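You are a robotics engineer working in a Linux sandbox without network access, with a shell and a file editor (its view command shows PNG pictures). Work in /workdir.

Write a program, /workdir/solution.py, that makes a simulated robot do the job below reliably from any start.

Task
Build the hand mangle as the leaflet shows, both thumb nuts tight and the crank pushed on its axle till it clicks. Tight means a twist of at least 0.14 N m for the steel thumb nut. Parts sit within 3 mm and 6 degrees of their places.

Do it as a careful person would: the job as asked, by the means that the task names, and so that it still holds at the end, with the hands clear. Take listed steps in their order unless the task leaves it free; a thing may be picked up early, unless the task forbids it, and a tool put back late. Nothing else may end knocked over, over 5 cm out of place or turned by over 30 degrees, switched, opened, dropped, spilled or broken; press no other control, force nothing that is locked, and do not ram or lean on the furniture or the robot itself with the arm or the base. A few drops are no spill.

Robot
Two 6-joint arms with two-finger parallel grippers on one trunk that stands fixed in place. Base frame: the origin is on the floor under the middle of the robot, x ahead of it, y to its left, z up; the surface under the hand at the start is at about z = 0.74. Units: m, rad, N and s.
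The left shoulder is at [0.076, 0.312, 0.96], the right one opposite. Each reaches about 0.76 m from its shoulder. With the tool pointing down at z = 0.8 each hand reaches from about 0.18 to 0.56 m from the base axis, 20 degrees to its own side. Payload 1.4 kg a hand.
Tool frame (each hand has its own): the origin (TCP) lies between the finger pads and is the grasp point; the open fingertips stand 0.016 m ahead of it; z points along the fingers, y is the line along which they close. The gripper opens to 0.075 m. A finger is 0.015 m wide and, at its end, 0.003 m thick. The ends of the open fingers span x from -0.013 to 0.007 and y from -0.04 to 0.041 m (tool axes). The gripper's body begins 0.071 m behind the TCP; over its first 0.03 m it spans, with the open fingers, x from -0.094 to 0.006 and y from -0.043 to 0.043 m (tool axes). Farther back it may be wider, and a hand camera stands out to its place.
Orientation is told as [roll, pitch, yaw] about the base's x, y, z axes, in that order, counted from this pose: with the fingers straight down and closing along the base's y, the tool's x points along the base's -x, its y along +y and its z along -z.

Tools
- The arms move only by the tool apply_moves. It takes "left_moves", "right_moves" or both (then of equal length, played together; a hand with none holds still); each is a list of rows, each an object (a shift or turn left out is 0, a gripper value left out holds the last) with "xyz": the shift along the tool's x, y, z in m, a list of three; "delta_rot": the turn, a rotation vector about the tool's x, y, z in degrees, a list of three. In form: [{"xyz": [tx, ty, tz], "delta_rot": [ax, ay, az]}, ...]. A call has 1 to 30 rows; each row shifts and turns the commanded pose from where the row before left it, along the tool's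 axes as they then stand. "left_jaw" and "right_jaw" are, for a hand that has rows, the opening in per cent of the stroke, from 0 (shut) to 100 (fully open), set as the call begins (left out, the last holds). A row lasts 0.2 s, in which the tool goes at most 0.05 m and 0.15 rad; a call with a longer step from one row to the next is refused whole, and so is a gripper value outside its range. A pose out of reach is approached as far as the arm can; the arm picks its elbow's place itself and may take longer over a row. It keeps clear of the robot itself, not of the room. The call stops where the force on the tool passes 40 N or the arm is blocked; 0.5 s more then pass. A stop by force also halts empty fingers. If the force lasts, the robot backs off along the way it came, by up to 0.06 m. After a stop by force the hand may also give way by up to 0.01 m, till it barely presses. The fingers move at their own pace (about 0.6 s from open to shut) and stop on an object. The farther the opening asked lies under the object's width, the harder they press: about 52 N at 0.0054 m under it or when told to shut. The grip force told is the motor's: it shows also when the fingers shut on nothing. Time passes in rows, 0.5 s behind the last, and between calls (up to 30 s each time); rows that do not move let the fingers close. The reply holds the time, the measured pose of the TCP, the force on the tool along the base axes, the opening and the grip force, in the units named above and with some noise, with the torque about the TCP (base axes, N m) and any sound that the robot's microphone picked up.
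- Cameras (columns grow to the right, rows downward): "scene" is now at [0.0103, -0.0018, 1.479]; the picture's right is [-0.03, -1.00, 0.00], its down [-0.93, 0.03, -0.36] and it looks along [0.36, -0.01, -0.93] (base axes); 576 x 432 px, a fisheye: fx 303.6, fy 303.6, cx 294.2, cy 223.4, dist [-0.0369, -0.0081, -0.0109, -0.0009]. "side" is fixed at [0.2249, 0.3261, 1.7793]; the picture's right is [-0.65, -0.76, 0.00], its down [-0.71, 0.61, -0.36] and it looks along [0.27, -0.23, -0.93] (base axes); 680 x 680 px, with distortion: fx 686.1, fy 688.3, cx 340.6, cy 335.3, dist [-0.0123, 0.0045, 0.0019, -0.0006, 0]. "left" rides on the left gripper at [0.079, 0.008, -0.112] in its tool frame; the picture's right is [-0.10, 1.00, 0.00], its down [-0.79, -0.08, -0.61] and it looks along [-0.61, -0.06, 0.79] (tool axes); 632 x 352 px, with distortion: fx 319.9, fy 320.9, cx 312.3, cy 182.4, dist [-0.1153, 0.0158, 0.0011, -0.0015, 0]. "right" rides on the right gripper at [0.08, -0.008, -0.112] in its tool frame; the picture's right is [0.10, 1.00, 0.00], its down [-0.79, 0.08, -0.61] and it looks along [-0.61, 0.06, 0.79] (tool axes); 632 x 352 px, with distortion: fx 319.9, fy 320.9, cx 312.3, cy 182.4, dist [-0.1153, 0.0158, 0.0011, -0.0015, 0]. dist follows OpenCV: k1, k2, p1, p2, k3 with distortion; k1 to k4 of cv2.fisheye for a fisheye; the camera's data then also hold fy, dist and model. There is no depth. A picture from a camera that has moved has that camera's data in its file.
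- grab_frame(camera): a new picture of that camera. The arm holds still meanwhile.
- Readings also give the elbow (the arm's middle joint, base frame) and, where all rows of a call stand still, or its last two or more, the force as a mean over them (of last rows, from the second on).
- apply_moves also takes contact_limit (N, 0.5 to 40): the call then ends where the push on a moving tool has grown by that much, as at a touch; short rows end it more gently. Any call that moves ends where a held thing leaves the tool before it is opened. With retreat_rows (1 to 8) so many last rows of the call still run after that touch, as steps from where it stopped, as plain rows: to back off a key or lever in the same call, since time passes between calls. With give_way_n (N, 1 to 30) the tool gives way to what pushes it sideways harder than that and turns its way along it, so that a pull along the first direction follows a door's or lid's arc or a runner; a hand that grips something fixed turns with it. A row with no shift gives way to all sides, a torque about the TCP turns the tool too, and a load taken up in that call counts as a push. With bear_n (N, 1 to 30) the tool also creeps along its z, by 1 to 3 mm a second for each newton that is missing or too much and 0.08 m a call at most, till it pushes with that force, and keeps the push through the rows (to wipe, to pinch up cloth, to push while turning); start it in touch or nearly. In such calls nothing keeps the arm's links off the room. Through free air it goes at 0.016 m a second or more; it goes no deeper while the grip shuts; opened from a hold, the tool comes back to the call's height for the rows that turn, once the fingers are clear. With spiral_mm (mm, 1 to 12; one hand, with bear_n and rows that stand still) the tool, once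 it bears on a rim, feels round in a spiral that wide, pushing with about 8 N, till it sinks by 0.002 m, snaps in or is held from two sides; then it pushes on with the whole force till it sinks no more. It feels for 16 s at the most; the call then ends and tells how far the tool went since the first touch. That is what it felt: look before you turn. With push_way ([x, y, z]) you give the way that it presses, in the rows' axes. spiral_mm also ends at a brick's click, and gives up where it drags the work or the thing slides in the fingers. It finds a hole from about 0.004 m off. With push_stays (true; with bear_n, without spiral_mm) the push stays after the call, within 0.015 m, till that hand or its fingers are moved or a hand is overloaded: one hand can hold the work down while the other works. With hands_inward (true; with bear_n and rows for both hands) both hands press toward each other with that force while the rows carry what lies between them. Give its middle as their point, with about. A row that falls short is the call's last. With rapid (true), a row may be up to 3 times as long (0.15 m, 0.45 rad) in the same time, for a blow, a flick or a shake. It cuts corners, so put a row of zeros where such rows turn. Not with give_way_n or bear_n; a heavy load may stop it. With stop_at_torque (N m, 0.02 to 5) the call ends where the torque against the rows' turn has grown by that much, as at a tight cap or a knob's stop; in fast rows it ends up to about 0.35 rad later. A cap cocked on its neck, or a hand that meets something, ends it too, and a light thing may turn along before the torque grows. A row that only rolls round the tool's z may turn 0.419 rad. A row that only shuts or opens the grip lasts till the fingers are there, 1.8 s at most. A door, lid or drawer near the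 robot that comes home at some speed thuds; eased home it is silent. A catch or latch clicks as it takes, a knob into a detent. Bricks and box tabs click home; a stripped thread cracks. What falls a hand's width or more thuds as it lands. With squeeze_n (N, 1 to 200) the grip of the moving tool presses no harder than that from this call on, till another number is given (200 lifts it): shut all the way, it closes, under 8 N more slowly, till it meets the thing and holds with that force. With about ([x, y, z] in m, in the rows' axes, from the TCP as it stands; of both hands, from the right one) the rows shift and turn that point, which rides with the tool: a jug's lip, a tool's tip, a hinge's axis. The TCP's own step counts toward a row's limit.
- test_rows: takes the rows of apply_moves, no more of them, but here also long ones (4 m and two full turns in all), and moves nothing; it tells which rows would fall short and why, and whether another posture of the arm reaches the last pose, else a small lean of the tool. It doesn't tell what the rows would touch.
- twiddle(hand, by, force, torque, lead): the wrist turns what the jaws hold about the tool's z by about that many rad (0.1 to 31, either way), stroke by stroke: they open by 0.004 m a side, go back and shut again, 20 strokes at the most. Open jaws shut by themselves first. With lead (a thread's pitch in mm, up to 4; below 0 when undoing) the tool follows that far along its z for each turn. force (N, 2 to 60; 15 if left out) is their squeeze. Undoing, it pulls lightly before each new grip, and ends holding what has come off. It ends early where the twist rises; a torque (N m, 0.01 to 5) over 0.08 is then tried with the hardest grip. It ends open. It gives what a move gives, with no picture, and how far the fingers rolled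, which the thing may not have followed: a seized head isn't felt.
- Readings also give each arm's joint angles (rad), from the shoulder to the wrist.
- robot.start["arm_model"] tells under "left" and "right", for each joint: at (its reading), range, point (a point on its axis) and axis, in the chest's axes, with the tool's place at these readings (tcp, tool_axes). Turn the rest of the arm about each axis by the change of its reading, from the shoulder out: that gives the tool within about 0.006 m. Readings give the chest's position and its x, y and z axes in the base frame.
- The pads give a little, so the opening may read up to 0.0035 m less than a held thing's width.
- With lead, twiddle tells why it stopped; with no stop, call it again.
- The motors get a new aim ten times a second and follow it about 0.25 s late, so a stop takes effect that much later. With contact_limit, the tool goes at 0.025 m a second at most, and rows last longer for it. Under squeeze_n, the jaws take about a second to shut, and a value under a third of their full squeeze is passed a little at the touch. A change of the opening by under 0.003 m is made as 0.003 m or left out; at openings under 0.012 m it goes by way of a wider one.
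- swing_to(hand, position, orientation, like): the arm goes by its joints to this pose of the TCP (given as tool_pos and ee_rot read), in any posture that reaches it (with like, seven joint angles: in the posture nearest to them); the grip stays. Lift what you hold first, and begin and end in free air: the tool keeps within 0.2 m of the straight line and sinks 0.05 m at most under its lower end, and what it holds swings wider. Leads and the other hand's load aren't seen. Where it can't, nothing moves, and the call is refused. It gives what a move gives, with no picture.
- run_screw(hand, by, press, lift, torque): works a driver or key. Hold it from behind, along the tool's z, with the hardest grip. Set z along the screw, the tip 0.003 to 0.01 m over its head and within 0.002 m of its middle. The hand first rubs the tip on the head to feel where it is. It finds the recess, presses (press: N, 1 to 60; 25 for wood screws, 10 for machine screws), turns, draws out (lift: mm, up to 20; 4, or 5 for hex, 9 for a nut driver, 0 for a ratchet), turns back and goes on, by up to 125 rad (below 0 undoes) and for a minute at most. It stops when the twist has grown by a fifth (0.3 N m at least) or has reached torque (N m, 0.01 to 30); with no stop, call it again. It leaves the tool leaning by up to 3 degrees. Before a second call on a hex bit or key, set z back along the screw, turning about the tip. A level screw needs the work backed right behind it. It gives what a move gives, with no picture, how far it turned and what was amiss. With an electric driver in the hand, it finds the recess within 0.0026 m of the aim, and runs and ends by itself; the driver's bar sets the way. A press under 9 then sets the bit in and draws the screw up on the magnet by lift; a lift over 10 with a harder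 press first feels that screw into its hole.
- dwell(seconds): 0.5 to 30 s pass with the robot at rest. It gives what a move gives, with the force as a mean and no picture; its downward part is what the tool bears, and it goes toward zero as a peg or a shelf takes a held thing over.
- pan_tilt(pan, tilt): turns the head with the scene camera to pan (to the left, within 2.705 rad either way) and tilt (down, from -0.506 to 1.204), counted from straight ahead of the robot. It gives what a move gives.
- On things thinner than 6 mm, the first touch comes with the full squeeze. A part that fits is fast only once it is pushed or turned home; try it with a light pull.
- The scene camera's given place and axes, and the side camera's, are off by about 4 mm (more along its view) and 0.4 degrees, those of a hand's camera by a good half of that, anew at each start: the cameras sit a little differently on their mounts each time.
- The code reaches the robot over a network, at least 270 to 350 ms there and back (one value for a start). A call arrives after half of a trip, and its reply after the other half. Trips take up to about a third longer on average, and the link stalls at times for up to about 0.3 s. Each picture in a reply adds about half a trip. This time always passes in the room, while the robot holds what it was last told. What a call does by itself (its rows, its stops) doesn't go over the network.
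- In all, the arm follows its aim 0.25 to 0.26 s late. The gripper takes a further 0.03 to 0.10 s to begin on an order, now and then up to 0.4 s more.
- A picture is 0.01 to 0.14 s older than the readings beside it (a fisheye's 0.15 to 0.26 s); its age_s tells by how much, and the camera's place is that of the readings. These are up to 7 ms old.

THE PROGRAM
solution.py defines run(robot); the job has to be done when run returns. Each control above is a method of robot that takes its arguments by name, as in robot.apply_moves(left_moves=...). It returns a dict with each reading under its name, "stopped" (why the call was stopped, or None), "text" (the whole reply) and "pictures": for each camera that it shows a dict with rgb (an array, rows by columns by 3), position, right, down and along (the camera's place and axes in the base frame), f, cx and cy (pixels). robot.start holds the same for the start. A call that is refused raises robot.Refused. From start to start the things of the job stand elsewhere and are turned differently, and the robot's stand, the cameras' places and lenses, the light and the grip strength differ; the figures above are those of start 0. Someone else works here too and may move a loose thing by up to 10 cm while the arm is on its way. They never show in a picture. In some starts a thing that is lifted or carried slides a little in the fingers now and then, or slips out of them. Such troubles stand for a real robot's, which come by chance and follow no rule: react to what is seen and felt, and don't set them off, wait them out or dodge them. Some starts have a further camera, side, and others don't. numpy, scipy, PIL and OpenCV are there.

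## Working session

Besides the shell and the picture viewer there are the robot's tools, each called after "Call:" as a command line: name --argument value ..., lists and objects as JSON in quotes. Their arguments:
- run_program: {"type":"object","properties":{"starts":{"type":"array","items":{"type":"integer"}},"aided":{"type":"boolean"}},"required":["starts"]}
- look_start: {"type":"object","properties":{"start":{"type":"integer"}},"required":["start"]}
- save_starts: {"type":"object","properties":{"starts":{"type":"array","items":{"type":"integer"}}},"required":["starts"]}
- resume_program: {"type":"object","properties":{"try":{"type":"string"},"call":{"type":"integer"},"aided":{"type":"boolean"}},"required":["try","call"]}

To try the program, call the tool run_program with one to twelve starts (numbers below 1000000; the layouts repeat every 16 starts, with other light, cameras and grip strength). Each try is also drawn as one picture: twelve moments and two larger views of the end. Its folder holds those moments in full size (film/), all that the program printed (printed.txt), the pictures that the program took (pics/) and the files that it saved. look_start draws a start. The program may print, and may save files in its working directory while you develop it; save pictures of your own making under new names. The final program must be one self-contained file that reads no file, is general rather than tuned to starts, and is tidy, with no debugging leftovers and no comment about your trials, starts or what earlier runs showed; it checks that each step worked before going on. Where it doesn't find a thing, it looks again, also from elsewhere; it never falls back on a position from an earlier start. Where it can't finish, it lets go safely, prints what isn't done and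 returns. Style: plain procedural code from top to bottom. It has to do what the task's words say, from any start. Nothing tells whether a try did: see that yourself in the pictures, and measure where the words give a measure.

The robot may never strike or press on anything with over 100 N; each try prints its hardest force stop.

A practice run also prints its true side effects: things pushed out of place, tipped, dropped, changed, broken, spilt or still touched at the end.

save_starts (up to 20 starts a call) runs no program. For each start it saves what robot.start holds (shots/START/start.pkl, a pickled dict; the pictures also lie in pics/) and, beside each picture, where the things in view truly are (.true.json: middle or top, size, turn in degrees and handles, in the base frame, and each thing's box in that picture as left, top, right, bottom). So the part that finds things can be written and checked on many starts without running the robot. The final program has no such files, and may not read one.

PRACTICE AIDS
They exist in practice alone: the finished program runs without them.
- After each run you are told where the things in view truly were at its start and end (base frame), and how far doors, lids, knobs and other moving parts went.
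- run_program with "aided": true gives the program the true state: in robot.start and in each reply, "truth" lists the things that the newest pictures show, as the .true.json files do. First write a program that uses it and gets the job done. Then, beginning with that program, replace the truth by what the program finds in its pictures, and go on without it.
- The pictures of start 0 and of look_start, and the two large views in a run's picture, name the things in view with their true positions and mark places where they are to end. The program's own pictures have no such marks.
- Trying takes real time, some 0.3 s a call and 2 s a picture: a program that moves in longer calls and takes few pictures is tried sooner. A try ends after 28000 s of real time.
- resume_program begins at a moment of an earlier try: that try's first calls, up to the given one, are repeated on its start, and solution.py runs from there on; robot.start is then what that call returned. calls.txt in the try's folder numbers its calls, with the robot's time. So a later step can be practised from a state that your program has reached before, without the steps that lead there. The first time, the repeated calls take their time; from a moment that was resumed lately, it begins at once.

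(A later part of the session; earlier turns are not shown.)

```bash
cd /workdir; cat src/j_building.py
```

```text
# ---------------------------------------------------------------- putting a part in its seat

GUIDE = dict(lower_bearing='frame', lower_roller='lower_bearing', upper_roller='frame', upper_bearing='frame',
             buffer='upper_bearing', crank='upper_roller')
GIVE = .12 * MM  # how far the readings run on for each newton of push
LEAN_IN = dict(pan=4 * DEG, upper_bearing=7 * DEG)  # parts whose edges are not chamfered enter with one edge first
NEAR_ENOUGH = dict(pan=.0025, nut=.0025, crank=.003, upper_bearing=.004, buffer=.007)  # the bar presses the buffers home
NUDGES = grid(np.arange(-14, 15), np.arange(-14, 15)) * .3 * MM


def seat_of(step):
    """The step's seat, shifted as the parts that guide it are."""
    kind, seat = SEATS[step][0], own_pose('base') @ SEATS[step][1]
    shifts = []
    for name in built_in():
        nominal = own_pose('base') @ things[name]['seat']
        if KINDS[name] == GUIDE.get(kind) and nominal[1, 3] * seat[1, 3] > -.002:
            V = move(nominal, shape_of(name)['V'])
            point = np.clip(seat[:3, 3], V.min(0), V.max(0))
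            shifts.append(move(own_pose(name) @ inv(nominal), point) - point)
    return shift(np.mean(shifts or [np.zeros(3)], axis=0) * [1, 1, kind == 'crank']) @ seat


def seating(name, step, plan, gap=0):
    """The tool pose at which the held part is so far before its seat; a leaning part has its low edge nearer the middle."""
    kind = KINDS[name]
    T = carrying(name, seat_poses(kind, seat_of(step)), plan['goal'], EY if kind == 'crank' else AXIS.get(kind))
    lean = about(seat_of(step)[:3, 3], turn(EY, plan['lean']))
    return shift(-way_in(kind) * gap - np.sign(plan['lean']) * .003 * EX) @ lean @ T


def leading_points(name, T):
    """The points of a held part, in the tool, that lead when the tool is at T."""
    kind = KINDS[name]
    V = move(own_pose(name), shape_of(name)['V'])
    ahead = move(T, V) @ way_in(kind)
    return V[ahead > ahead.max() - .008]


def gap_left(name, step, plan):
    T = seating(name, step, plan)
    return -miss(plan['hand'], T, leading_points(name, T)).mean(0) @ way_in(KINDS[name])


def waiting_pose(name, step, plan):
    """A roomy place from which the held part can come before its guides."""
    hand, kind = plan['hand'], KINDS[name]
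    offsets = grid([0, -.008, .008], [.026, .04, .055, .07]) @ [EX, -way_in(kind)]
    T = shift(offsets) @ seating(name, step, plan, ENTRY[kind] * MM)
    room = np.minimum(joints(hand, T, False)[1], .05)
    return T[(clearance(T, laden_balls(hand), obstacles(hand), .022) + room - .05 * np.abs(offsets).sum(1)).argmax()]


def watch(robot, name, step, plan):
    """Has the free hand look on from where it stays out of the way. Returns the hands that see the part."""
    hand, other = plan['hand'], OTHER[plan['hand']]
    entry, seated = seating(name, step, plan, ENTRY[KINDS[name]] * MM), seating(name, step, plan, plan['drop'])
    stations = joints(hand, np.array([tool(hand), entry, seated, seated @ at(z=-60)]))[0]
    target = move((entry + seated) / 2 @ own_pose(name), shape_of(name)['mid'])
    score, q = vantage(other, name, target, insight(imagined(hand, tool(hand)), name),
                       obstacles(other) + [body for q in stations for body in arm_zone(hand, q)])
    if score < 5:
        return [hand]
    look_from(robot, other, q)
    return [hand, other]


def line_up(robot, name, step, plan, nudge):
    """Brings the held part just before its guides, again and again until the pictures show it in line.
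    Returns how far it is off the way to its seat."""
    hand, way = plan['hand'], way_in(KINDS[name])

    def in_line(tolerance):
        T = seating(name, step, plan)
        return np.linalg.norm(np.cross(miss(hand, T, leading_points(name, T)) - nudge, way), axis=1).max() < tolerance * MM

    for count in range(4):
        for again in range(3):
            glide(robot, hand, run_up(hand, shift(nudge) @ seating(name, step, plan, (ENTRY[KINDS[name]] + 6) * MM), way, .012))
            if in_line(.6 + .2 * (count + again)):
                break
        if not check_grip(robot, name, plan['eyes']):
            raise Stopped('the part does not look right')
        if in_line(.8 + .25 * count):
            break
    T = seating(name, step, plan)
    return miss(hand, T, leading_points(name, T)).mean(0)


def best_lean(name, step, plan):
    """Toward which side a part had best lean as it enters; 0 if it need not, or cannot."""
    kind = KINDS[name]
    if kind not in LEAN_IN:
        return 0
    leans = np.array(BOTH) * LEAN_IN[kind]
    T = np.array([[seating(name, step, dict(plan, lean=lean), (ENTRY[kind] + gap) * MM) for gap in (-3, 20)] for lean in leans])
    score = ease(plan['hand'], T, np.full((2, 2), plan['width']), surroundings([name]))
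    return leans[(score - .1 * strain(plan['hand'], T[:, 0])).argmax()] * (score.max() > 0)


def slide_in(robot, name, step, plan):
    """Sets a leaning part on the rim of its guide, slides it till its low edge meets the guide's wall, and rights it."""
    hand, entry, side = plan['hand'], ENTRY[KINDS[name]] * MM, np.sign(plan['lean']) * EX
    point = leading_points(name, tool(hand)).mean(0)
    play(robot, {hand: pushing(hand, at(z=-(gap_left(name, step, plan) - entry) / MM - 1) @ tool(hand), -1.5 * EZ, point, .002)})
    play(robot, {hand: pushing(hand, shift(.005 * side) @ tool(hand), 2 * side - 2 * EZ, point, .001)})
    plan['lean'] = 0
    T = seating(name, step, plan, min(gap_left(name, step, plan), entry - .002))
    play(robot, {hand: pushing(hand, T, side - 2.5 * EZ, point, .003)})


def rub_in(robot, name, step, plan):
    """Works the leaning pan in between its rails: along its length till both ends of its low edge have dropped in,
    then against the rail, and, level, to both ends of its play and back to the middle. A light grip lets it rock."""
    hand, side = plan['hand'], np.sign(plan['lean']) * EX
    point, leaning = leading_points(name, tool(hand)).mean(0), seating(name, step, plan, .003)
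    plan['lean'] = 0
    level = seating(name, step, plan)
    play(robot, {hand: pushing(hand, leaning, -2.5 * EZ, point, .002)})
    set_jaws(robot, hand, 0, squeeze_n=7)
    for T, way in ((leaning, EY), (leaning, -EY), (leaning, 0 * EY), (leaning, side), (level, side / 3), (level, EY), (level, -EY)):
        before = tool(hand)
        play(robot, {hand: pushing(hand, shift(.005 * way) @ T, 1.5 * way - 2.5 * EZ, point, .0015)})
    straight(robot, hand, shift(-miss(hand, before, point) / 2 + .002 * EZ) @ tool(hand), .001)
    set_jaws(robot, hand, 0, squeeze_n=200)


def sink(robot, name, step, plan, end):
    """Moves the held part into its guides, pressing where it sticks. Returns how far from end it stays."""
    hand, way = plan['hand'], way_in(KINDS[name])
    entry, force, gap = ENTRY[KINDS[name]] * MM, 0, gap_left(name, step, plan)
    least, more = gap, 1.5 if KINDS[name] in SQUEEZE else 4
    for _ in range(20):
        inside = gap < entry - .004
        if gap < end + .001 or force > (3 if inside else 1) * more:
            break
        advance = .001 if force else min(gap - end + .001, .03 if inside else gap - entry + .007)
        T = seating(name, step, plan, gap - advance) if inside else shift(way * advance) @ tool(hand)
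        play(robot, {hand: pushing(hand, T, force * way, leading_points(name, T).mean(0))})
        gap = gap_left(name, step, plan)
        progress, least = least - gap, min(least, gap)
        force = 0 if progress > (.002 if force else advance - .003 - .3 * advance * inside) and progress > .001 else force + more
    return gap - end + GIVE * force


def insert(robot, name, step, plan):
    """Brings a held part into its guides, as far as the fingers can follow. Where it does not go in,
    the next try is at the likeliest place left."""
    hand, kind = plan['hand'], KINDS[name]
    way, entry = way_in(kind), ENTRY[kind] * MM
    across = np.array([EX, np.cross(EX, way)])
    fits = np.exp(-(np.linalg.norm(NUDGES[:, None] - NUDGES, axis=2) / .0012) ** 4)
    chance = np.exp(-.5 * (NUDGES ** 2).sum(1) / .0013 ** 2)
    world['intent'] = hand, plan['goal']
    travel(robot, hand, joints(hand, waiting_pose(name, step, plan))[0])
    plan['eyes'] = watch(robot, name, step, plan)
    world['intent'] = hand, plan['goal']
    check_grip(robot, name, plan['eyes'])
    jams = 0
    for count in range(8):
        score, drop = seat_ease(hand, kind, seating(name, step, plan)[None], np.array([plan['width']]), surroundings([name]))
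        if score[0] < -.7:
            raise Stopped('the part has slid too far')
        end = plan['drop'] = drop[0]
        plan['lean'] = best_lean(name, step, plan) if count % 3 < 2 else 0
        off = across @ line_up(robot, name, step, plan, NUDGES[(fits @ chance).argmax()] @ across)
        if plan['lean']:
            (rub_in if kind == 'pan' else slide_in)(robot, name, step, plan)
        left = sink(robot, name, step, plan, end)
        for _ in range(2):
            if .0025 < left < entry - end - .005:
                straight(robot, hand, seating(name, step, plan, min(end + left + .008, entry - .003)), .004)
                jolt(.6)
                check_grip(robot, name, plan['eyes'])
                left = sink(robot, name, step, plan, end)
        if kind in SQUEEZE:
            check_grip(robot, name, plan['eyes'])
            left = gap_left(name, step, plan) - end
        jams += left < entry - end - .005 and kind != 'crank'
        if left < NEAR_ENOUGH.get(kind, .005) or jams > 1:
            return True
        chance *= 1 - .8 * fits[np.linalg.norm(NUDGES - off, axis=1).argmin()]
        jolt(.6)
        straight(robot, hand, shift(way * (gap_left(name, step, plan) - entry - .012)) @ tool(hand), .008)
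    return False


def displacement(name):
    """How far a built-in part is from its seat, at most. Along its stud, pin or axle it may still be on its way."""
    V, kind = telling_points(name) * (KINDS[name] != 'crank'), KINDS[name]
    off = move(own_pose(name), V) - move(own_pose('base') @ things[name]['seat'], V)
    leniency = dict(nut=[1, 1, .15], buffer=[.6, .6, .3], crank=[1, .15, 1], bar=[.8, .8, .6],
                    lower_roller=[1, .6, 1], upper_roller=[1, .5, 1]).get(kind, 1)
    return np.linalg.norm(off * leniency, axis=1).max()


def look_alikes(name):
    """Poses that are easily taken for the believed one: the crank hanging another way, the pan riding on a rail."""
    if KINDS[name] == 'crank':
        return own_pose(name) @ turns(EY, 36)
    riding = [at(0, 3 * s, 3) @ turn(EX, 2.2 * s * DEG) for s in BOTH] + [at(1.5 * s, 0, 2.5) @ turn(EY, -5 * s * DEG) for s in BOTH]
    return [own_pose(name), *own_pose('base') @ things[name]['seat'] @ np.array([at(), *riding])]


def sits(robot, name, eyes, sigma):
    """Looks whether a part is in its seat, from further places while a doubt is left."""
    pictures = [look(robot, hand) for hand in eyes]
    while True:
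        if KINDS[name] in ('pan', 'crank'):
            choose(pictures, name, look_alikes(name))
            pictures = [digest(pic) for pic in pictures]
        match, amount = confirm(pictures, name, sigma)
        if match > .4 and amount > 15 and displacement(name) < .0025:
            return True
        if len(pictures) > 3:
            return match > .3 and displacement(name) < .0032
        known = sum(insight(pic, name) for pic in pictures)
        options = {hand: vantage(hand, name, middle(name), known, obstacles(hand)) for hand in SIDE}
        hand = max(options, key=lambda hand: options[hand][0])
        look_from(robot, hand, options[hand][1])
        pictures.append(look(robot, hand))


def release(robot, name, step, plan):
    """Lets a part go in its guides and looks whether it sits."""
    hand, kind = plan['hand'], KINDS[name]
    stays = gap_left(name, step, plan) * (kind in ('nut', 'buffer', 'crank'))
    T = seating(name, step, plan) @ own_pose(name)
    let_go(robot, hand, plan['width'] + RELEASE_WIDER)
    put(name, shift(-way_in(kind) * stays) @ T, spread(1, 15), seat=SEATS[step][1] @ inv(seat_of(step)) @ T)
    jolt(.6)
    if not sits(robot, name, plan['eyes'], np.array([2, 2, 3 + plan['drop'] / MM / 2, 60, 60, 60]) * 1e-3):
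        things[name]['seat'] = None
    return things[name]['seat'] is not None


def fell_in(robot, name, step):
    """Looks whether a part that was lost over its seat lies in it."""
    kind, last, sigma = KINDS[name], world['last'][name], spread(3, 60)
    T = shift(-way_in(kind) * LET_GO.get(kind, [0])[0] * MM) @ seat_of(step)
    if np.linalg.norm(move(last - T, shape_of(name)['mid'])[:2]) > .04:
        return False
    pic = view(robot, move(T, shape_of(name)['mid']), .2)
    put(name, T, spread(1, 15), seat=SEATS[step][1])
    if retrace([pic], name, sigma)[0] < .6 or not sits(robot, name, [pic['hand']], sigma):
        del things[name]
        world['last'][name] = last
    return name in things


def next_part(robot, step):
    """The part for a step, if it can be found: of two, the one that lies more to the seat's side."""
    kind, seat = SEATS[step]
    names = [name for name in KINDS if KINDS[name] == kind and name not in built_in()]
    found = [name for name in names if name in things or find(robot, name)]
    return max(found, key=lambda name: middle(name) @ [-.2, np.sign(seat[1, 3]), 0], default=None)


def try_step(robot, step):
    """One attempt at a step of the leaflet. Tells whether it is done."""
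    kind, seat = SEATS[step]
    if any(fell_in(robot, name, step) for name in lost() if KINDS[name] == kind):
        return True
    name = next_part(robot, step)
    if name is None:
        return False
    plan = direct_plan(name, step)
    wanted = min(.45, plan['ideal'] - .3) - .15 * world['staged'].count((name, 0))
    if plan['score'] < max(wanted, -1) and restage(robot, name, step):
        return False
    if plan['score'] < -1:
        if not (misses(kind, own_pose(name)) and rake(robot, name)):
            doubt(name)
        return False
    if kind == 'upper_bearing':
        make_room(robot, np.sign(seat[1, 3]))
    if name not in things or not pick(robot, name, plan):
        return False
    world['clicks'] = 0
    if not insert(robot, name, step, plan):
        raise Stopped('does not go in')
    if kind == 'nut':
        start_thread(robot, step, plan)
    return release(robot, name, step, plan)


def check_below(robot, step):
    """Looks whether the parts that a step builds on are still in their seats."""
    kind, seat = SEATS[step]
    below = [other for other, _ in SEATS[:step] if other != kind][-1:]
    for name in built_in():
        if KINDS[name] in below and things[name]['seat'][1, 3] * seat[1, 3] > -.002:
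            if not sits(robot, name, [view(robot, middle(name), .2)['hand']], spread(3, 60)):
                things[name]['seat'] = None
    return True


def in_jig(name):
    return name in JIG_PLACES and np.linalg.norm(middle(name) - move(JIG_PLACES[name], shape_of(name)['mid'])) < .025


def lies_well(name, later):
    """Whether a thing lies flat on the board, where it will ride along and can be taken afterwards."""
    T, (x, y, z) = own_pose(name), middle(name) / MM
    flat = move(T, shape_of(name)['V'])[:, 2].min() > -.002 and np.abs(T[2, :3]).max() > .99
    rolls = KINDS[name] in ('nut', 'buffer') and abs(T[2, 2]) < .9
    inside = BOARD_X[0] + 8 < x < BOARD_X[1] - 12 and BOARD_Y[0] + 8 < y < BOARD_Y[1] - 8
    others = {other for other in loose() if not in_jig(other)}
    in_the_way = any(handle_plan(hand, later, others - {name})['score'] < min(.6, .8 * handle_plan(hand, later, others)['score']) for hand in SIDE)
    return flat and inside and not rolls and not in_the_way and max(pick_table(hand, name, later)[0].max() for hand in SIDE) > .4


def gather(robot, name, later):
    """One attempt to have a thing lie well on the board. Tells whether nothing more is to be done for it."""
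    if name not in things and not find(robot, name) or in_jig(name) or lies_well(name, later):
        return True
    steps = [step for step, (kind, seat) in enumerate(SEATS) if kind == KINDS[name]]
    return not restage(robot, name, steps[-int(middle(name)[1] < 0)], later)


def recover(robot):
    """Frees the hands after a stop, each time in another way."""
    for count in range(7):
        shun()
        with contextlib.suppress(robot.Refused, *TROUBLES):
            return free_hands(robot, count > 3)


def persist(robot, attempts, action, *arguments):
    """Repeats an action until it tells of success."""
    for _ in range(attempts):
        try:
            if action(robot, *arguments):
                return True
        except (robot.Refused, *TROUBLES):
            recover(robot)
    return False
```

```bash
cd /workdir; cat src/h_handling.py src/k_run.py src/g_start.py
```

```text
# ---------------------------------------------------------------- taking hold and letting go

SQUEEZE = dict(buffer=5)
SLIDE = np.array([4, .5, 4, 40, 150, 40]) * 1e-3


def hover(robot, hand, T, width):
    """Brings the open fingers just before the tool pose T, and looks."""
    world['intent'] = hand, T
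    q, room = joints(hand, T @ shift(np.outer([.05, .043, .036], -EZ)))
    travel(robot, hand, q[np.minimum(room, .03).argmax()])
    glide(robot, hand, run_up(hand, T @ at(z=-28), T[:3, 2], .012), **jaw(hand, width + OPEN_WIDER))
    look(robot, hand)


def come_to(robot, hand, name, plan):
    """Brings the open fingers round a thing. Tells whether the thing was there as planned."""
    planned, V = own_pose(name), shape_of(name)['V']
    hover(robot, hand, planned @ plan['take'], plan['width'])
    if name not in things:
        shun()
    if name not in things or np.linalg.norm(move(own_pose(name), V) - move(planned, V), axis=1).max() > .006:
        return False
    arrive(robot, hand, own_pose(name) @ plan['take'])
    return True


def pick(robot, name, plan):
    """Grips a thing and lifts it. Tells whether it is held."""
    hand, arm = plan['hand'], arms[plan['hand']]
    if not come_to(robot, hand, name, plan):
        return False
    lying = own_pose(name) @ plan['take'] @ inv(plan['grasp'])
    set_jaws(robot, hand, 0, 10 if KINDS[name] in SQUEEZE else 6, strict=False, squeeze_n=SQUEEZE.get(KINDS[name], 200))
    album.clear()
    if not -.003 - .004 * (KINDS[name] in SQUEEZE) < arm['opening'] - plan['width'] < .002:
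        if arm['opening'] < .002:
            world['misses'].append((KINDS[name], middle(name)))
        shun()
        let_go(robot, hand, plan['width'] + OPEN_WIDER)
        del things[name]
        return False
    # the pads centre the thing and square it up; along them it stays where it was
    off = untwist(inv(tool(hand)) @ lying @ plan['grasp']) * [1, 0, 1, 0, 1, 0]
    put(name, twist(off) @ inv(plan['grasp']), np.array([1, .6, 1, 15, 30, 15]) * 1e-3, hand)
    arm.update(grip=arm['opening'], origin=dict(plan, goal=tool(hand), rest=lying))
    if not lift_inward(robot, hand, name):
        withdraw(robot, hand, name, .035)
    return True


def lift_inward(robot, hand, name):
    """Takes a held thing from near the table's edge low over the board, if there is a way."""
    T, inward = tool(hand), -.19 - middle(name)[0]
    runs = shift(grid(np.linspace(0, inward, 9), [0], np.arange(.012, .06, .004))).reshape(9, -1, 4, 4) @ T
    clear = ((clearance(runs, laden_balls(hand), obstacles(hand), .01) > .007) & (joints(hand, runs, False)[1] > .04)).all(0)
    if inward < .02 or not clear.any():
        return False
    up, over = runs[[0, 6], clear.argmax()]
    end = runs[-1, max(clear.argmax(), 6)]
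    path = np.vstack([line(hand, T, up, .008), line(hand, up, over, .016), line(hand, over, end, .012)])
    play(robot, {hand: ahead_of(hand, path)[0]}, strict=False)
    return True


def let_go(robot, hand, opening):
    """Opens the fingers without a jerk and draws back along them until they are clear."""
    play(robot, {hand: between([arms[hand]['aim'], relax(hand)], [.5, 1])}, strict=False)
    set_jaws(robot, hand, opening, strict=False)
    name = held(hand)
    if name:
        put(name, where(name), spread(2, 30))
    T = tool(hand) @ shift(np.outer([*np.arange(.035, .1, .01), .028, .02], -EZ))
    room = np.minimum(clearance(T, hand_balls(opening), obstacles(hand), .012), joints(hand, T)[1])
    straight(robot, hand, T[room.argmax()], .007)
    album.clear()


def check_grip(robot, name, eyes):
    """Looks at a held thing, which may have slid in the fingers. Tells whether it looks as it should."""
    arm = arms[things[name]['hand']]
    if arm['opening'] < .6 * arm['grip']:
        raise Stopped('slipped out')
    unsettle(name, np.array([1.2, .1, 1.2, 3, 20, 3]) * 1e-3)
    match, amount = confirm([look(robot, hand) for hand in eyes], name, SLIDE)
    return match > .25 or amount < 15


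def carrying(name, poses, near, axis=None):
    """The tool pose, as like the one given as can be, that brings a held thing to one of the poses.
    The thing may be turned about its axis."""
    options = poses @ inv(own_pose(name))
    best = (options[:, :3, :3] * near[:3, :3]).sum((1, 2)).argmax()
    if axis is None:
        return options[best]
    angle = untwist(near @ inv(options[best]))[3:] @ poses[best, :3, :3] @ axis
    return poses[best] @ turn(axis, angle) @ inv(own_pose(name))


def lay_down(robot, name, plan):
    """Sets a held thing down at its planned place."""
    hand, kind = plan['hand'], KINDS[name]
    poses = plan['goal'] @ inv(plan['grasp']) @ SYMMETRY[kind]
    world['intent'] = hand, plan['goal']
    travel(robot, hand, joints(hand, at(z=35) @ carrying(name, poses, plan['goal'], AXIS.get(kind)))[0])
    check_grip(robot, name, [hand])
    T = carrying(name, poses, plan['goal'], AXIS.get(kind))
    glide(robot, hand, run_up(hand, at(z=9) @ T, -EZ, .012))
    straight(robot, hand, at(z=-1.5) @ T, .003)
    if miss(hand, T, PINCH_AT * EZ)[2] > .004 + shape_of(name)['radius'] / 10:
        raise Stopped('does not come down')
    off = untwist(where(name) @ inv(T @ own_pose(name)))[5] * EZ
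    there = about(middle(name), spin(off)) @ shift((middle(name) - move(T @ own_pose(name), shape_of(name)['mid'])) * [1, 1, 0])
    openings = np.minimum(plan['width'] + OPEN_WIDER + np.array([.016, .008, 0]), .075)
    let_go(robot, hand, max(openings, key=lambda opening: clearance(at(z=3) @ T, finger_balls(opening), obstacles(hand), .002)))
    put(name, there @ plan['rest'], spread(2, 2 / shape_of(name)['radius']) * ON_FLAT)
    look(robot, hand)


def restage(robot, name, step, later=None):
    """Lays a thing down anew, better for the step. Tells whether there was a way to."""
    plan = staging_plan(name, step, later)
    if plan and pick(robot, name, plan):
        lay_down(robot, name, plan)
        world['staged'].append(plan['label'])
    return plan is not None


def free_hands(robot, anywhere):
    """After a stop: draws the hands back, and lays down what one still holds, at need anywhere."""
    note(robot.dwell(seconds=.6))
    album.clear()
    for hand in sorted(SIDE, key=lambda hand: bool(held(hand))):
        arm, name = arms[hand], held(hand)
        if name and arm['opening'] < .6 * arm['grip']:
            world['last'][name] = grounded(KINDS[name], where(name))
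            del things[name]
        elif name and anywhere:
            T = shift(np.outer(np.arange(0, .4, .003), -EZ)) @ tool(hand)
            straight(robot, hand, T[np.argmax(clearance(T, laden_balls(hand), obstacles(hand)) < .003)])
            let_go(robot, hand, arm['opening'] + OPEN_WIDER)
        elif name:
            withdraw(robot, hand, name)
            lay_down(robot, name, putting_plan(name))
        elif arm['adrift'] or arm['busy']:
            let_go(robot, hand, arm['opening'] + RELEASE_WIDER)
        arm['busy'] = False


def withdraw(robot, hand, name, least=.01):
    """Takes a held thing straight out of the guides that it may be in."""
    back = -way_in(KINDS[name]) if middle(name)[2] > .04 else EZ
    lifts = np.arange(least, .17, .01)
    gaps = clearance(shift(np.outer(lifts, back)) @ where(name), balls(SKIN[KINDS[name]], 0), surroundings([name]))
    straight(robot, hand, shift(back * lifts[np.argmax(gaps > .008)]) @ tool(hand), .008)


# ---------------------------------------------------------------- moving the board

def drag_board(robot, goal, tolerance):
    """Moves the board by its jigs until the robot stands at goal on it. Tells whether it got there."""
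    for hand, arm in arms.items():
        plan = handle_plan(hand, stand() @ inv(goal))
        if plan['score'] < 0:
            raise Stopped('no room to take hold of the board')
        hover(robot, hand, plan['take'], plan['width'])
        arrive(robot, hand, at(z=-1.5) @ plan['take'])
        arm['busy'] = True
        set_jaws(robot, hand, 0, 4, squeeze_n=200)
        if abs(arm['opening'] - plan['width']) > .0045:
            raise Stopped('no hold on the board')
    grips, pulls = {hand: tool(hand) for hand in SIDE}, dict.fromkeys(SIDE, 5.)
    for _ in range(30):
        if board_error(goal) < tolerance or any(arm['opening'] < .02 for arm in arms.values()):
            break
        haul(robot, grips, twist(untwist(stand() @ inv(goal)) * min(1, .015 / board_error(goal)) * [1, 1, 0, 0, 0, 1]), pulls)
    play(robot, {hand: between([arms[hand]['aim'], relax(hand)], [.25, .5, .75, 1]) for hand in SIDE}, strict=False)
    follow_board(grips)
    world['failed'].clear()
    for hand, arm in arms.items():
        let_go(robot, hand, arm['opening'] + OPEN_WIDER)
    for hand, arm in arms.items():
        arm['busy'] = False
        look(robot, hand)
    return board_error(goal) < 2 * tolerance


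def haul(robot, grips, step, pulls):
    """Moves the gripped board by one step, learning the pull that this takes. Pulling upward too eases the friction."""
    ways = {hand: unit((step @ T - T)[:3, 3]) for hand, T in grips.items()}
    play_together(robot, {hand: pushing(hand, step @ grips[hand], pulls[hand] * ways[hand] + (pulls[hand] + 2) * EZ, PINCH_AT * EZ, .004)
                          for hand in SIDE})
    for hand in SIDE:
        pulls[hand] = np.clip(pulls[hand] - 80 * miss(hand, step @ grips[hand], PINCH_AT * EZ) @ ways[hand], 0, 13)
    follow_board(grips)


def follow_board(grips):
    """Reckons where the board is from the two hands that hold it."""
    holds, tips = (move(np.array(poses), PINCH_AT * EZ) * [1, 1, 0] for poses in ([*grips.values()], [tool(hand) for hand in SIDE]))
    swing = about(holds.mean(0), bend(unit(holds[1] - holds[0]), unit(tips[1] - tips[0])))
    world['stand'] = inv(shift((tips - holds).mean(0)) @ swing) @ stand()
    world['X'][SLOT['stand']] = 0
    loosen('stand', np.array([1.5, 1.5, 0, 0, 0, 4]) * 1e-3)


def board_error(goal):
    """How far the mangle's base is from where it would be with the robot standing at goal."""
    ends = np.array([[0, .13, 0], [0, -.13, 0]])
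    return np.linalg.norm((move(stand() @ inv(goal), ends) - ends)[:, :2], axis=1).max()


# ---------------------------------------------------------------- the job

WORK = inv(at(420, 28, 751) @ turn(EZ, -6 * DEG))  # where the robot stands on the board while it builds
PATIENCE = 1200  # how long one step is tried, in s


def clear_away(robot):
    for hand in SIDE:
        park(robot, hand)
    return True


def prepare(robot):
    """Finds the kit, lays the parts so that they ride along, and draws the board within reach. Returns what failed."""
    play(robot, {hand: between([arm['q'], raised(arm['q'], .1), park_pose(hand)], np.r_[.5, np.linspace(1, 2, 14), 2, 2])
                 for hand, arm in arms.items()})
    if not find_board(robot):
        return 'the work board was not found'
    persist(robot, 2, survey)
    for _ in range(2):
        persist(robot, 2, find_all)
        for name in sorted(loose(), key=lambda name: -shape_of(name)['radius']):
            persist(robot, 6, gather, name, stand() @ inv(WORK))
    if len(things) < len(KINDS):
        return 'not all parts were found'
    world['home'] = stand()
    if not persist(robot, 3, drag_board, WORK, .006):
        return 'the work board could not be drawn within reach'


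def next_job():
    """The first thing of the leaflet that is not done: its words, its action and that action's arguments."""
    for step, (kind, seat) in enumerate(SEATS):
        for name in built_in() if kind == 'apron' else []:
            if KINDS[name] == 'nut' and name not in world['tight']:
                return 'tightening the thumb nut', tighten, name
        if not filling(step):
            return 'putting in the ' + kind.replace('_', ' '), try_step, step
    return None if world['clicks'] else ('pressing the crank home', press_crank)


def build(robot):
    """Follows the leaflet. Returns what failed."""
    tries = collections.defaultdict(list)
    while job := next_job():
        tries[job].append(world['time'])
        if len(tries[job]) > 14 or world['time'] > tries[job][0] + PATIENCE:
            return job[0] + ' failed; the steps after it are not done'
        if job[1] is try_step and len(tries[job]) in (5, 9):
            persist(robot, 2, check_below, job[2])
        else:
            persist(robot, 1, *job[1:])


def run(robot):
    begin(robot.start)
    failed = prepare(robot) or build(robot)
    if world['home'] is not None and not persist(robot, 3, drag_board, at(x=8) @ world['home'], .012):
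        print('The work board is not back in its place.')
    persist(robot, 3, clear_away)
    print(f'Not done: {failed}.' if failed else 'The mangle is built.')
# ---------------------------------------------------------------- finding the kit

JIG_PLACES = dict(
    frame_1=at(FRAME_JIGS[0], 195) @ turn(EZ, np.pi / 2), frame_2=at(FRAME_JIGS[1], 195) @ turn(EZ, np.pi / 2),
    lower_roller=at(-65, ROLLER_JIGS[0], 17) @ turn(EZ, -np.pi / 2), upper_roller=at(-65, ROLLER_JIGS[1], 17) @ turn(EZ, -np.pi / 2),
    bar=at(*BAR_JIG, 8))


def find_board(robot):
    """Finds the board with the head camera."""
    for tilt in (1.1, .95, 1.2):
        note(robot.pan_tilt(pan=0, tilt=tilt))
        note(robot.dwell(seconds=.5))
        pic = take_picture(robot, 'scene')
        forget('head', spread(4, 8))
        forget('stand', np.array([60, 80, 4, .1, .1, 100]) * 1e-3)
        put('base', at(), spread(.01, .01))
        for name, T in JIG_PLACES.items():
            put(name, T, spread(1, 15) * ON_FLAT)
        if digest(pic, 20000)['match'] > .35:
            return True
    return False


SURVEY = np.array([(x, y, 0) for x, y in ((-60, 140), (-110, 290), (-245, 310), (-245, 170), (-245, 20), (-70, -130), (-245, -130),
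                                          (-245, -270), (-245, -390), (-100, -385), (30, -400), (70, -260))]) * MM


def survey(robot):
    """Looks over the whole board, left hand first."""
    for target in SURVEY:
        view(robot, target, .22 if target[0] < -.1 else .26, ['left' if target[1] > -.05 else 'right'])
    return True


def find(robot, name):
    """Looks round until a thing is found, beginning where it was last."""
    beside = np.array([[-.1, .43, 0], [-.1, -.47, 0], [.11, -.4, 0], [.09, .2, 0], [.09, -.1, 0]])
    targets = np.vstack([SURVEY, move(table(), beside)])
    if name in world['last']:
        last = move(world['last'][name], shape_of(name)['mid'])
        targets = np.vstack([[last] * 2, targets[np.argsort(np.linalg.norm(targets - last, axis=1))]])
    for count, target in enumerate([*targets, *targets]):
        askew = .6 * (-1) ** (count + count // len(targets))
        vote = discover(name, album)
        if .05 < vote < .7:
            place = middle(name)
            del things[name]
            view(robot, place, .19 + SHAPES[KINDS[name]]['radius'] / 2, askew=askew)
            vote = discover(name, album)
        if vote > (.35 if count < len(targets) else .2):
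            return True
        things.pop(name, None)
        view(robot, target, .24, askew=askew)
    return False


def find_all(robot):
    """Finds the things whose place is not known, the large ones first. Tells whether all are found."""
    return all([name in things or find(robot, name) for name in sorted(KINDS, key=lambda name: -shape_of(name)['radius'])])
```

```bash
cd /workdir; cat src/d_spotting.py
```

```text
# ---------------------------------------------------------------- spotting things by colour and outline

# Red over green, blue over green and brightness, as logarithms against the board's brown: mean and spread.
COLOURS = dict(
    brown=((0, 0, -.1), (.07, .09, .4)), wood=((-.05, -.14, .5), (.09, .1, .3)), red=((.78, 0, 0), (.2, .16, .6)),
    brass=((.15, -.75, 0), (.16, .27, .6)), black=((-.19, .16, -.9), (.09, .09, .4)),
    steel=((-.24, .18, .4), (.09, .09, .6)), grey=((-.25, .2, .2), (.09, .09, .4)),
    cream=((-.23, .08, .85), (.08, .09, .25)),
    blue=((-.65, .6, 0), (.2, .2, .6)), green=((-.72, -.08, -.3), (.2, .15, .6)))
ON_FLAT = np.array([1, 1, .05, .05, .05, 1])
BEARINGS = unit(np.random.default_rng(0).normal(size=(6000, 3)))
BEARINGS = BEARINGS[peaks(np.zeros(len(BEARINGS)), BEARINGS, .17, 400)]
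templates = {}


def evenly(weights, count):
    total = np.cumsum(weights)
    return np.searchsorted(total, (np.arange(count) + .5) / count * total[-1])


def template(kind):
    """For each bearing: points on the shape's visible edges, on its main colour and just around it, with directions."""
    if kind not in templates:
        body, rng, rows = SHAPES[kind], np.random.default_rng(0), []
        colour, E = body['pieces'][0]['colour'], body['edges']
        faces = np.concatenate([c['faces'] for c in body['pieces'] if c['colour'] == colour])
        normals = np.cross(faces[:, 1] - faces[:, 0], faces[:, 2] - faces[:, 0])
        chosen = evenly(np.linalg.norm(normals, axis=1), 400)
        surface, normals = np.einsum('ni,nij->nj', rng.dirichlet([1, 1, 1], 400), faces[chosen]), unit(normals[chosen])
        normals *= np.sign(outside(body['pieces'], surface + 1e-4 * normals))[:, None]
        cloud = rng.choice(SKIN[kind], 300) + rng.normal(size=(300, 3)) * 4 * MM
        for eye in body['mid'] + .25 * BEARINGS:
            posed = [(body, shift(-eye))]
            i = facing_edges(body, eye)
            i = i[~hidden(E[i, :3] - eye, posed)]
            i = i[evenly(edge_weight(E[i], eye) * E[i, 14] * np.linalg.norm(np.cross(E[i, 3:6], unit(E[i, :3] - eye)), axis=1), 56)]
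            j = evenly(~hidden(surface - eye, posed) * np.abs(normals @ unit(eye - body['mid'])) + 1e-9, 16)
            rows.append(np.vstack([E[i, :3], surface[j], cloud[evenly(~hidden(3 * (cloud - eye), posed), 16)],
                                   E[i, 3:6], unit(E[i, 6:9] + E[i, 9:12]), normals[j]]))
        H = ConvexHull(body['V'])
        sides = np.diff(H.points[H.simplices], axis=1)
        area = np.linalg.norm(np.cross(sides[:, 0], sides[:, 1]), axis=1)
        templates[kind] = dict(points=np.array(rows, np.float32), colour=colour, feet=H.equations[evenly(area, 200), :3],
                               skin=skin(body['pieces'], max(3, body['radius'] / MM / 8)))
    return templates[kind]


def tint(pic, colour):
    """How likely each pixel is to have that colour rather than the board's or the table's."""
    if 'shades' not in pic:
        r, g, b = np.log(cv2.GaussianBlur(np.float32(pic['rgb']), (0, 0), .8) + 10).transpose(2, 0, 1)
        shades = np.dstack([r - g, b - g, (r + g + b) / 3])
        C = move(inv(camera(pic)), grid(np.arange(-240, 95, 10), np.arange(-375, 355, 10), [0]) * MM)
        C = C[in_picture(pic, C)]
        C = C[~hidden(C, bodies(pic).values())]
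        if len(C) > 20:
            world['brown'] = np.median(sample(shades, project(pic, C)), axis=0)
        pic['shades'] = np.float16(shades - world['brown'])
    shades, likely = np.float32(pic['shades']), {}
    for name in {colour, 'brown', 'wood'}:
        mean, sigma = np.float32(COLOURS[name])
        likely[name] = np.exp(np.square(shades - mean) @ (-.5 / sigma ** 2))
    return likely[colour] / (sum(likely.values()) + .02)


def shelves():
    """The level tops of parts on which a small thing may come to lie: the pose of each, and its half sizes."""
    poses = {name: own_pose(name) for name in ('apron', 'bar') if name in things and not things[name]['hand']}
    return [(T @ shift(shape_of(name)['V'].max(0) * EZ), shape_of(name)['V'].max(0)[:2]) for name, T in poses.items() if T[2, 2] > .98]


def ground_spots(pic):
    """Every other pixel, where its ray meets the work's level, how far off, and whether a part could lie there."""
    if 'spots' not in pic:
        rows, columns = pic['rgb'].shape[:2]
        uv, view = grid(np.arange(0, rows, 2), np.arange(0, columns, 2))[:, ::-1], camera(pic)
        C = np.c_[(uv - [pic['cx'], pic['cy']]) / pic['f'], np.ones(len(uv))]
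        for _ in range(6):
            C[:, :2] += (uv - project(pic, C)) / pic['f']
        depth = (view[2, 3] - .01) / np.maximum(-C @ view[2, :3], 1e-3)
        spots = move(view, C * depth[:, None])
        on_board = ground_gaps(move(view, C * (depth * view[2, 3] / (view[2, 3] - .01))[:, None])) < .005
        possible = (on_board | (np.abs(move(inv(table()), spots)[:, :2] + [.025, 0]) < [.285, .56]).all(1)) & (depth < .5)
        possible &= ~hidden(C * depth[:, None], [(dict(pieces=[LEAFLET]), inv(view) @ table())])
        for T, half in shelves():
            nearer = depth * (view[2, 3] - T[2, 3] - .008) / (view[2, 3] - .01)
            over = (np.abs(move(inv(T) @ view, C * nearer[:, None])[:, :2]) < half + .008).all(1) & (nearer > 0)
            spots[over], depth[over], possible[over] = move(view, C * nearer[:, None])[over], nearer[over], True
        masks = [cv2.resize(np.uint8(mask.reshape(-1, columns // 2)), (columns, rows)) for mask in (possible, on_board)]
        pic['spots'] = np.int16(uv), np.float32(spots), np.float32(depth), *masks
    return pic['spots']


def unclaimed(pic, colour, but, lying=True):
    """Two maps of a colour's tint where no known shape accounts for it; the second also leaves out the table's."""
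    claimed = np.zeros(pic['rgb'].shape[:2], np.uint8)
    alike = dict(steel=('grey', 'cream', 'black'), grey=('steel', 'cream', 'black'), brass=('wood',)).get(colour, ()) + (colour,)
    for name, (body, M) in bodies(pic).items():
        for c in body['pieces'] if name != but and name not in lost() else ():
            C = move(M, np.vstack([c['V'], c['faces'].mean(1)]))
            if (c['colour'] in alike or name not in ('board', *KINDS)) and C[:, 2].min() > 0:
                cv2.fillConvexPoly(claimed, cv2.convexHull(project(pic, C).clip(-4000, 4000).astype(np.int32)), 1)
    possible, on_board = ground_spots(pic)[3:]
    tinted = tint(pic, colour) * (possible if lying else 1) * (127 - 102 * cv2.dilate(claimed, np.ones((5, 5))))
    return np.pad(np.uint8([tinted, tinted * (on_board if colour == 'wood' else 1)]), ((0, 0), (1, 1), (1, 1)))


def posed_template(pic, kind, M):
    """For poses M in the camera's frame: the template's points, its edges' directions and the points' weights."""
    M = M.astype(np.float32)
    rows = template(kind)['points'][((inv(M)[:, :3, 3] - SHAPES[kind]['mid']) @ BEARINGS.T).argmax(1)]
    rows = rows @ M[:, :3, :3].transpose(0, 2, 1)
    C, upward = rows[:, :88] + M[:, None, :3, 3], rows[:, 144:] @ pic['up']
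    if template(kind)['colour'] in GLOSSY:  # a face shows what the ray of sight meets after its reflection
        rays = unit(C[:, 56:72])
        upward[:, 56:] = rays @ pic['up'] - 2 * (rays * rows[:, 200:]).sum(2) * upward[:, 56:]
    return C, rows[:, 88:144], lit(upward)


def likeness(pic, kind, M, colours, width):
    """For poses M in the camera's frame: how well edges are found, and the colour within and around the shape."""
    C, along, weights = posed_template(pic, kind, M)
    normal = (along * C[:, :56, 2:] - C[:, :56] * along[..., 2:])[..., 1::-1] * np.float32([1, -1])
    uv = project(pic, C)
    return (support(widened(pic, width), direction_bins(normal), uv[:, :56], weights[:, :56] if template(kind)['colour'] in GLOSSY else None),
            support(colours, 0, uv[:, 56:72], weights[:, 56:]), support(colours, 1, uv[:, 72:]))


def ground_gaps(P):
    """The height of points over table, board, base or shelf."""
    x, y = P[..., 0] / MM, P[..., 1] / MM
    on_board = (x > BOARD_X[0]) & (x < BOARD_X[1]) & (y > BOARD_Y[0]) & (y < BOARD_Y[1])
    gaps = P[..., 2] - np.where((x > -75) & (x < 44) & (np.abs(y) < 129), BASE_TOP, np.where(on_board, 0, TABLE_Z)) * MM
    for T, half in shelves():
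        local = (P - T[:3, 3]) @ T[:3, :3]
        gaps = np.where((np.abs(local[..., :2]) < half).all(-1) & (local[..., 2] > -.015), local[..., 2], gaps)
    return gaps


def borne(point):
    """Whether the board or the free part of the table is under a point."""
    on_table = move(inv(table()), point)
    return ground_gaps(point * [1, 1, 0]) < .005 or on_table[0] > TABLE_X * MM and outside(ROOM['pieces'], on_table) > 0


def settled(kind, T, eye, points):
    """The poses T moved along the line of sight until they rest on the ground."""
    sight = move(T, SHAPES[kind]['mid']) - eye
    for _ in range(2):
        T = shift(sight * (ground_gaps(move(T, points)).min(1) / np.maximum(-sight[:, 2], .02)).clip(-.5, .5)[:, None]) @ T
    return T


def wobble(kind, T):
    """How far a pose is from resting on points all round its middle (m)."""
    P = move(T, template(kind)['skin'])
    gaps, aside = ground_gaps(P), (P - P.mean(0)) @ turns(EZ, 12)[:, :3, 0].T
    return (np.abs(gaps)[:, None] + .5 * np.maximum(-aside, 0)).min(0).max()


def usual_foot(kind):
    return EX if kind == 'crank' else -EZ


def usualness(kind, T, flat):
    return flat * np.where(T[..., 2, :3] @ usual_foot(kind) < -.99, .12, .05)


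def scattered(pic, kind, colours, count, rng):
    """Resting poses drawn where the picture has the shape's colour, and which of them lie flat."""
    body = SHAPES[kind]
    uv, spots, depth = ground_spots(pic)[:3]
    tinted, small = (.4 * colours[0] + .6 * colours[1]) / 127, body['radius'] < .03
    # a patch that is much larger than a small thing is something else, such as glare
    blobs = np.stack([cv2.blur(tinted - small * cv2.dilate(cv2.erode(tinted, np.ones((2 * size, 2 * size))), np.ones((3 * size, 3 * size))),
                               (size, size)) for size in (9, 15, 25, 41)])
    weight = blobs[np.digitize(min(body['radius'], .02) * pic['f'] / depth, (12, 20, 32)), uv[:, 1] + 1, uv[:, 0] + 1]
    if weight.max() < .25:
        return None, None
    spots = spots[evenly((weight * (weight > .2)) ** 3 * np.minimum(depth, .5) ** 2, count)]
    flat = rng.random(count) < (.35 if small else .9)
    feet = np.where(flat[:, None], rng.choice(template(kind)['feet'], count), unit(rng.normal(size=(count, 3))))
    feet[flat & (rng.random(count) < .5)] = usual_foot(kind)
    axis = unit(np.cross(feet, -EZ) + 1e-9 * EX)
    R = turn(EZ, rng.uniform(0, 2 * np.pi, count)) @ spin(axis * np.arccos(-feet[:, 2:].clip(-1, 1)))
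    anchor = body['mid'] + (rng.choice(SKIN[kind], count) - body['mid']) * (.4 if small else 1)
    return shift(spots) @ R @ shift(-anchor), flat


def scene_of(pic, name, lying=True):
    """A picture made ready for the search for one thing."""
    return dict(pic=pic, kind=KINDS[name], view=camera_on(pic, carrier_of(pic, name), world['X']),
                colours=unclaimed(pic, template(KINDS[name])['colour'], name, lying),
                others={key: item for key, item in bodies(pic).items() if key not in (name, *lost())})


def bred(scene, T, freedom, rng, resting):
    """Breeds poses, each free along the axes it is given in, toward those that look like the picture."""
    pic, kind, view = scene['pic'], scene['kind'], scene['view']
    body, points = SHAPES[kind], template(kind)['skin']
    points = points[ConvexHull(points).vertices][:60] if resting else None
    for width in (11, 9, 7, 5, 5, 3):
        T = settled(kind, T, view[:3, 3], points) if resting else T
        edges, within, around = np.hstack([likeness(pic, kind, batch, scene['colours'], width)
                                           for batch in np.array_split(inv(view) @ T, len(T) // 500 + 1)])
        score = edges + .4 * within - .3 * around + .4 * usualness(kind, T, freedom[:, 3] == 0)
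        mids, size = move(T, body['mid']), body['radius']
        places = np.c_[mids / size, T[:, :3, 2], np.abs(T[:, :3, 0]), freedom[:, 3]]
        best = peaks(score, places, width / 40, 32, .015 if width > 3 else .05) if resting else peaks(score, places, width / 40, 24)
        if width > 3:
            best = np.repeat(best, 50)
            step = width / 3 * np.linalg.norm(mids[best] - view[:3, 3], axis=1)[:, None] / pic['f']
            x = rng.normal(size=(len(best), 6)) * step * np.r_[1, 1, 1, np.ones(3) * 1.5 / size] * freedom[best]
            x[::50] = 0
            T, freedom = shift(mids[best]) @ twist(x) @ shift(-mids[best]) @ T[best], freedom[best]
    return T[best[:8]], freedom[best[:8]]


def fit_one(scenes, T, sigma):
    """Fits one thing to pictures from the guess T. Returns pose, match and amount."""
    body, guess = SHAPES[scenes[0]['kind']], T
    prior = np.linalg.inv(own_doubt(scenes[0]['kind'], T, sigma))
    for k, reach in enumerate((4, 3, 2, 1.5)):
        poses = [inv(scene['view']) @ T for scene in scenes]
        if k % 2 == 0:
            seen = [visible_edges(scene['pic'], {**scene['others'], 'it': (body, M)}, ['it']) for scene, M in zip(scenes, poses)]
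        if not any(seen):
            return T, 0, 0
        terms = [edge_terms(scene['pic'], body, M, edges['it'], reach) for scene, M, edges in zip(scenes, poses, seen) if edges]
        terms, x, off = [np.concatenate(column) for column in zip(*terms)], np.zeros(6), untwist(inv(guess) @ T)
        for _ in range(3):
            H, b, match = edge_evidence(terms, x, reach)
            x = np.linalg.solve(H + prior, b - prior @ off)
        T = T @ twist(x)
    return T, match, terms[3].sum()


def judged(scenes, T, sigma):
    """Fits a thing from the guess T. Returns the pose, a rating (about 1 if it is there) and that rating's weight."""
    T, match, amount = fit_one(scenes, T, sigma)
    tints, shown = [], []
    for scene in scenes:
        pic, colours = scene['pic'], scene['colours']
        C, along, weights = (part[0] for part in posed_template(pic, scene['kind'], (inv(scene['view']) @ T)[None]))
        uv, clear = project(pic, C), in_picture(pic, C) & ~hidden(C * .97, scene['others'].values())
        tints.append(.4 * support(colours, 0, uv[56:72], weights[56:] * clear[56:72] + 1e-3) -
                     .3 * support(colours, 1, uv[72:], clear[72:] + 1e-3))
        shown.append(clear[:56].mean() + 1e-3)
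    return T, match + np.average(tints, weights=shown), max(shown) ** 2 * min(np.sqrt(amount / 60), 1.5)


def par(kind, T, sigma):
    """The rating above which a picture speaks for a thing lying at T: lower for a likely pose, and for a mirror."""
    return .7 - usualness(kind, T, sigma[3] < sigma[5]) + np.clip(30 * (wobble(kind, T) - .0015), 0, .1) - .05 * (kind == 'nut')


def spot(scene):
    """The likeliest resting places of a thing in a picture: (word, pose, spread)."""
    kind, rng = scene['kind'], np.random.default_rng(0)
    T, flat = scattered(scene['pic'], kind, scene['colours'], 14000, rng)
    if T is None:
        return []
    found = []
    for T, freedom in zip(*bred(scene, T, np.where(flat[:, None], [1, 1, 0, 0, 0, 1], 1.), rng, True)):
        sigma = spread(2, 2 / SHAPES[kind]['radius']) * (1 if freedom[3] else ON_FLAT)
        T, rating, weight = judged([scene], T, sigma)
        T = settled(kind, T[None], scene['view'][:3, 3], template(kind)['skin'])[0]
        found.append(((rating - par(kind, T, sigma)) * weight, T, sigma))
    return found


def misses(kind, T):
    """How often a thing was thought to lie at T, and could not be had there."""
    return sum(missed == kind and np.linalg.norm(place - move(T, SHAPES[kind]['mid'])) < .02 for missed, place in world['misses'])


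def discover(name, pictures):
    """Takes a thing to lie where the pictures speak for it most, if anywhere. Returns the weight of their word."""
    kind, options = KINDS[name], []
    things.pop(name, None)
    scenes = [scene_of(pic, name) for pic in pictures]
    for pic, scene in zip(pictures, scenes):
        if name not in pic:
            pic[name] = spot(scene)
            shrink(pic)
        options += [option for option in pic[name] if option[0] > -.05]
    others = [(shape_of(other), own_pose(other)) for other, thing in things.items() if not thing['hand']]
    options = [option for option in options if clearance(option[1], balls(SKIN[kind], 0), others, .001) > -.004 and
               borne(move(option[1], SHAPES[kind]['mid']))]
    if not options:
        return 0
    places = np.array([np.r_[move(T, SHAPES[kind]['mid']) * 50, T[:3, 2], np.abs(T[:3, 0])] for word, T, sigma in options])
    votes = []
    for i in peaks(np.array([option[0] for option in options]), places, .12, 10):
        word, T, sigma = options[i]
        lenient = np.maximum(sigma, spread(1, 20))
        T = fit_one(scenes, fit_one(scenes, T, lenient)[0], lenient)[0]
        fits, needed = [judged([scene], T, lenient / 2) for scene in scenes], par(kind, T, sigma)
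        votes.append((sum((rating - needed) * weight for fit, rating, weight in fits) - .3 * misses(kind, T), T, sigma))
    vote, T, sigma = max(votes, key=lambda option: option[0])
    if vote > .05:
        put(name, T, sigma)
    return vote


def retrace(pictures, name, sigma, least_weight=.15, least_rating=.55):
    """Searches round a thing's believed pose for a better one, if enough of it is in view.
    Returns its rating and that rating's weight."""
    thing, T, rng = things[name], own_pose(name), np.random.default_rng(0)
    scenes = [scene_of(pic, name, False) for pic in pictures]
    rating, weight = judged(scenes, T, spread(.3, 3))[1:]
    if weight < least_weight:
        return rating, weight
    trials = about(move(T, shape_of(name)['mid']), twist(rng.normal(size=(5000, 6)) * sigma)) @ T
    freedom = np.tile(sigma / np.repeat([sigma[:3].max(), sigma[3:].max()], 3), (len(trials), 1))
    fits = [judged(scenes, guess, sigma / 3) for scene in scenes for guess in bred(scene, trials, freedom, rng, False)[0][:4]]
    fit = max(fits, key=lambda fit: fit[1] - (fit[2] < .6 * weight))
    if fit[1] > max(rating + .08, least_rating) and fit[2] > .6 * weight:
        T, rating, weight = fit
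        put(name, T, sigma / 5, thing['hand'], thing['seat'])
    return rating, weight


def confirm(pictures, name, sigma):
    """How well pictures show a thing, and on how many edges; if not well, after a search round its pose."""
    before = things[name]
    if any(match < .6 and amount > 5 for match, amount in (pic['matches'].get(name, (0, 0)) for pic in pictures)):
        retrace(pictures, name, sigma)
    if things[name] is not before:
        for pic in pictures:
            digest(pic)
    return agreement({k: pic['matches'].get(name, (0, 0)) for k, pic in enumerate(pictures)}, range(len(pictures)), 0)


def choose(pictures, name, poses):
    """Takes a thing to be at that one of the poses which the pictures show best."""
    scenes, thing = [scene_of(pic, name, False) for pic in pictures], things[name]
    fits = [judged(scenes, T, spread(1.5, 40)) for T in poses]
    put(name, max(fits, key=lambda fit: (fit[1] - .4) * fit[2])[0], spread(1, 20), thing['hand'], thing['seat'])


def hole_shade(pic, name, side):
    """How bright the middle of the end of a frame's leg is against the face round it; 1 if that is not in plain view."""
    posed = bodies(pic)
    M = posed[name][1]
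    inner, outer = (move(M, np.vstack([circle(r, z, (side * STUD_X, 0)) for z in (0, 94)]) * MM) for r in (1.8, 6))
    seen = in_picture(pic, outer) & ~hidden(.995 * outer, posed.values()) & (np.abs(unit(outer) @ M[:3, 2]) > .3)
    if seen.sum() < 14:
        return 1
    return np.divide(*(np.median(sample(np.float32(pic['rgb']), project(pic, P[seen])).sum(1)) + 1 for P in (inner, outer)))


def doubt(name):
    """Gives up where a thing was thought to be, so that it is sought anew."""
    world['misses'].append((KINDS[name], middle(name)))
    del things[name]
    album.clear()


def loose():
    return [name for name, thing in things.items() if not thing['hand'] and thing['seat'] is None and name != 'base']


def shrink(pic):
    """Drops a picture's maps that are quickly made again."""
    for key in [key for key in pic if key[0] == 'wide']:
        del pic[key]


def look(robot, hand):
    """Takes a picture with a hand and learns from it. A loose thing that is not where it was is sought, or forgotten."""
    pic = digest(take_picture(robot, hand))
    if pic['sound']:
        album[:] = album[-13:] + [pic]
        for name in loose():
            match, amount = pic['matches'].get(name, (1, 0))
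            if KINDS[name] == 'frame' and match > .55 and hole_shade(pic, name, -1) < .85 * min(hole_shade(pic, name, 1), 1):
                put(name, own_pose(name) @ turn(EZ, np.pi), spread(1, 15))
            long = shape_of(name)['radius'] > .06  # shifted along its length, such a thing still matches fairly well
            if match < .45 + .15 * long and amount > 12:
                rating, weight = retrace([pic], name, spread(4 + 12 * long, 4 / shape_of(name)['radius']) * ON_FLAT, .3, .72)
                if rating < .65 and weight > .5:
                    album[:], T = [pic], own_pose(name)
                    if discover(name, album) < .2:
                        put(name, T, spread(2, 2 / shape_of(name)['radius']) * ON_FLAT)
                        if rating < .45:
                            del things[name]
    shrink(pic)
    return pic
```

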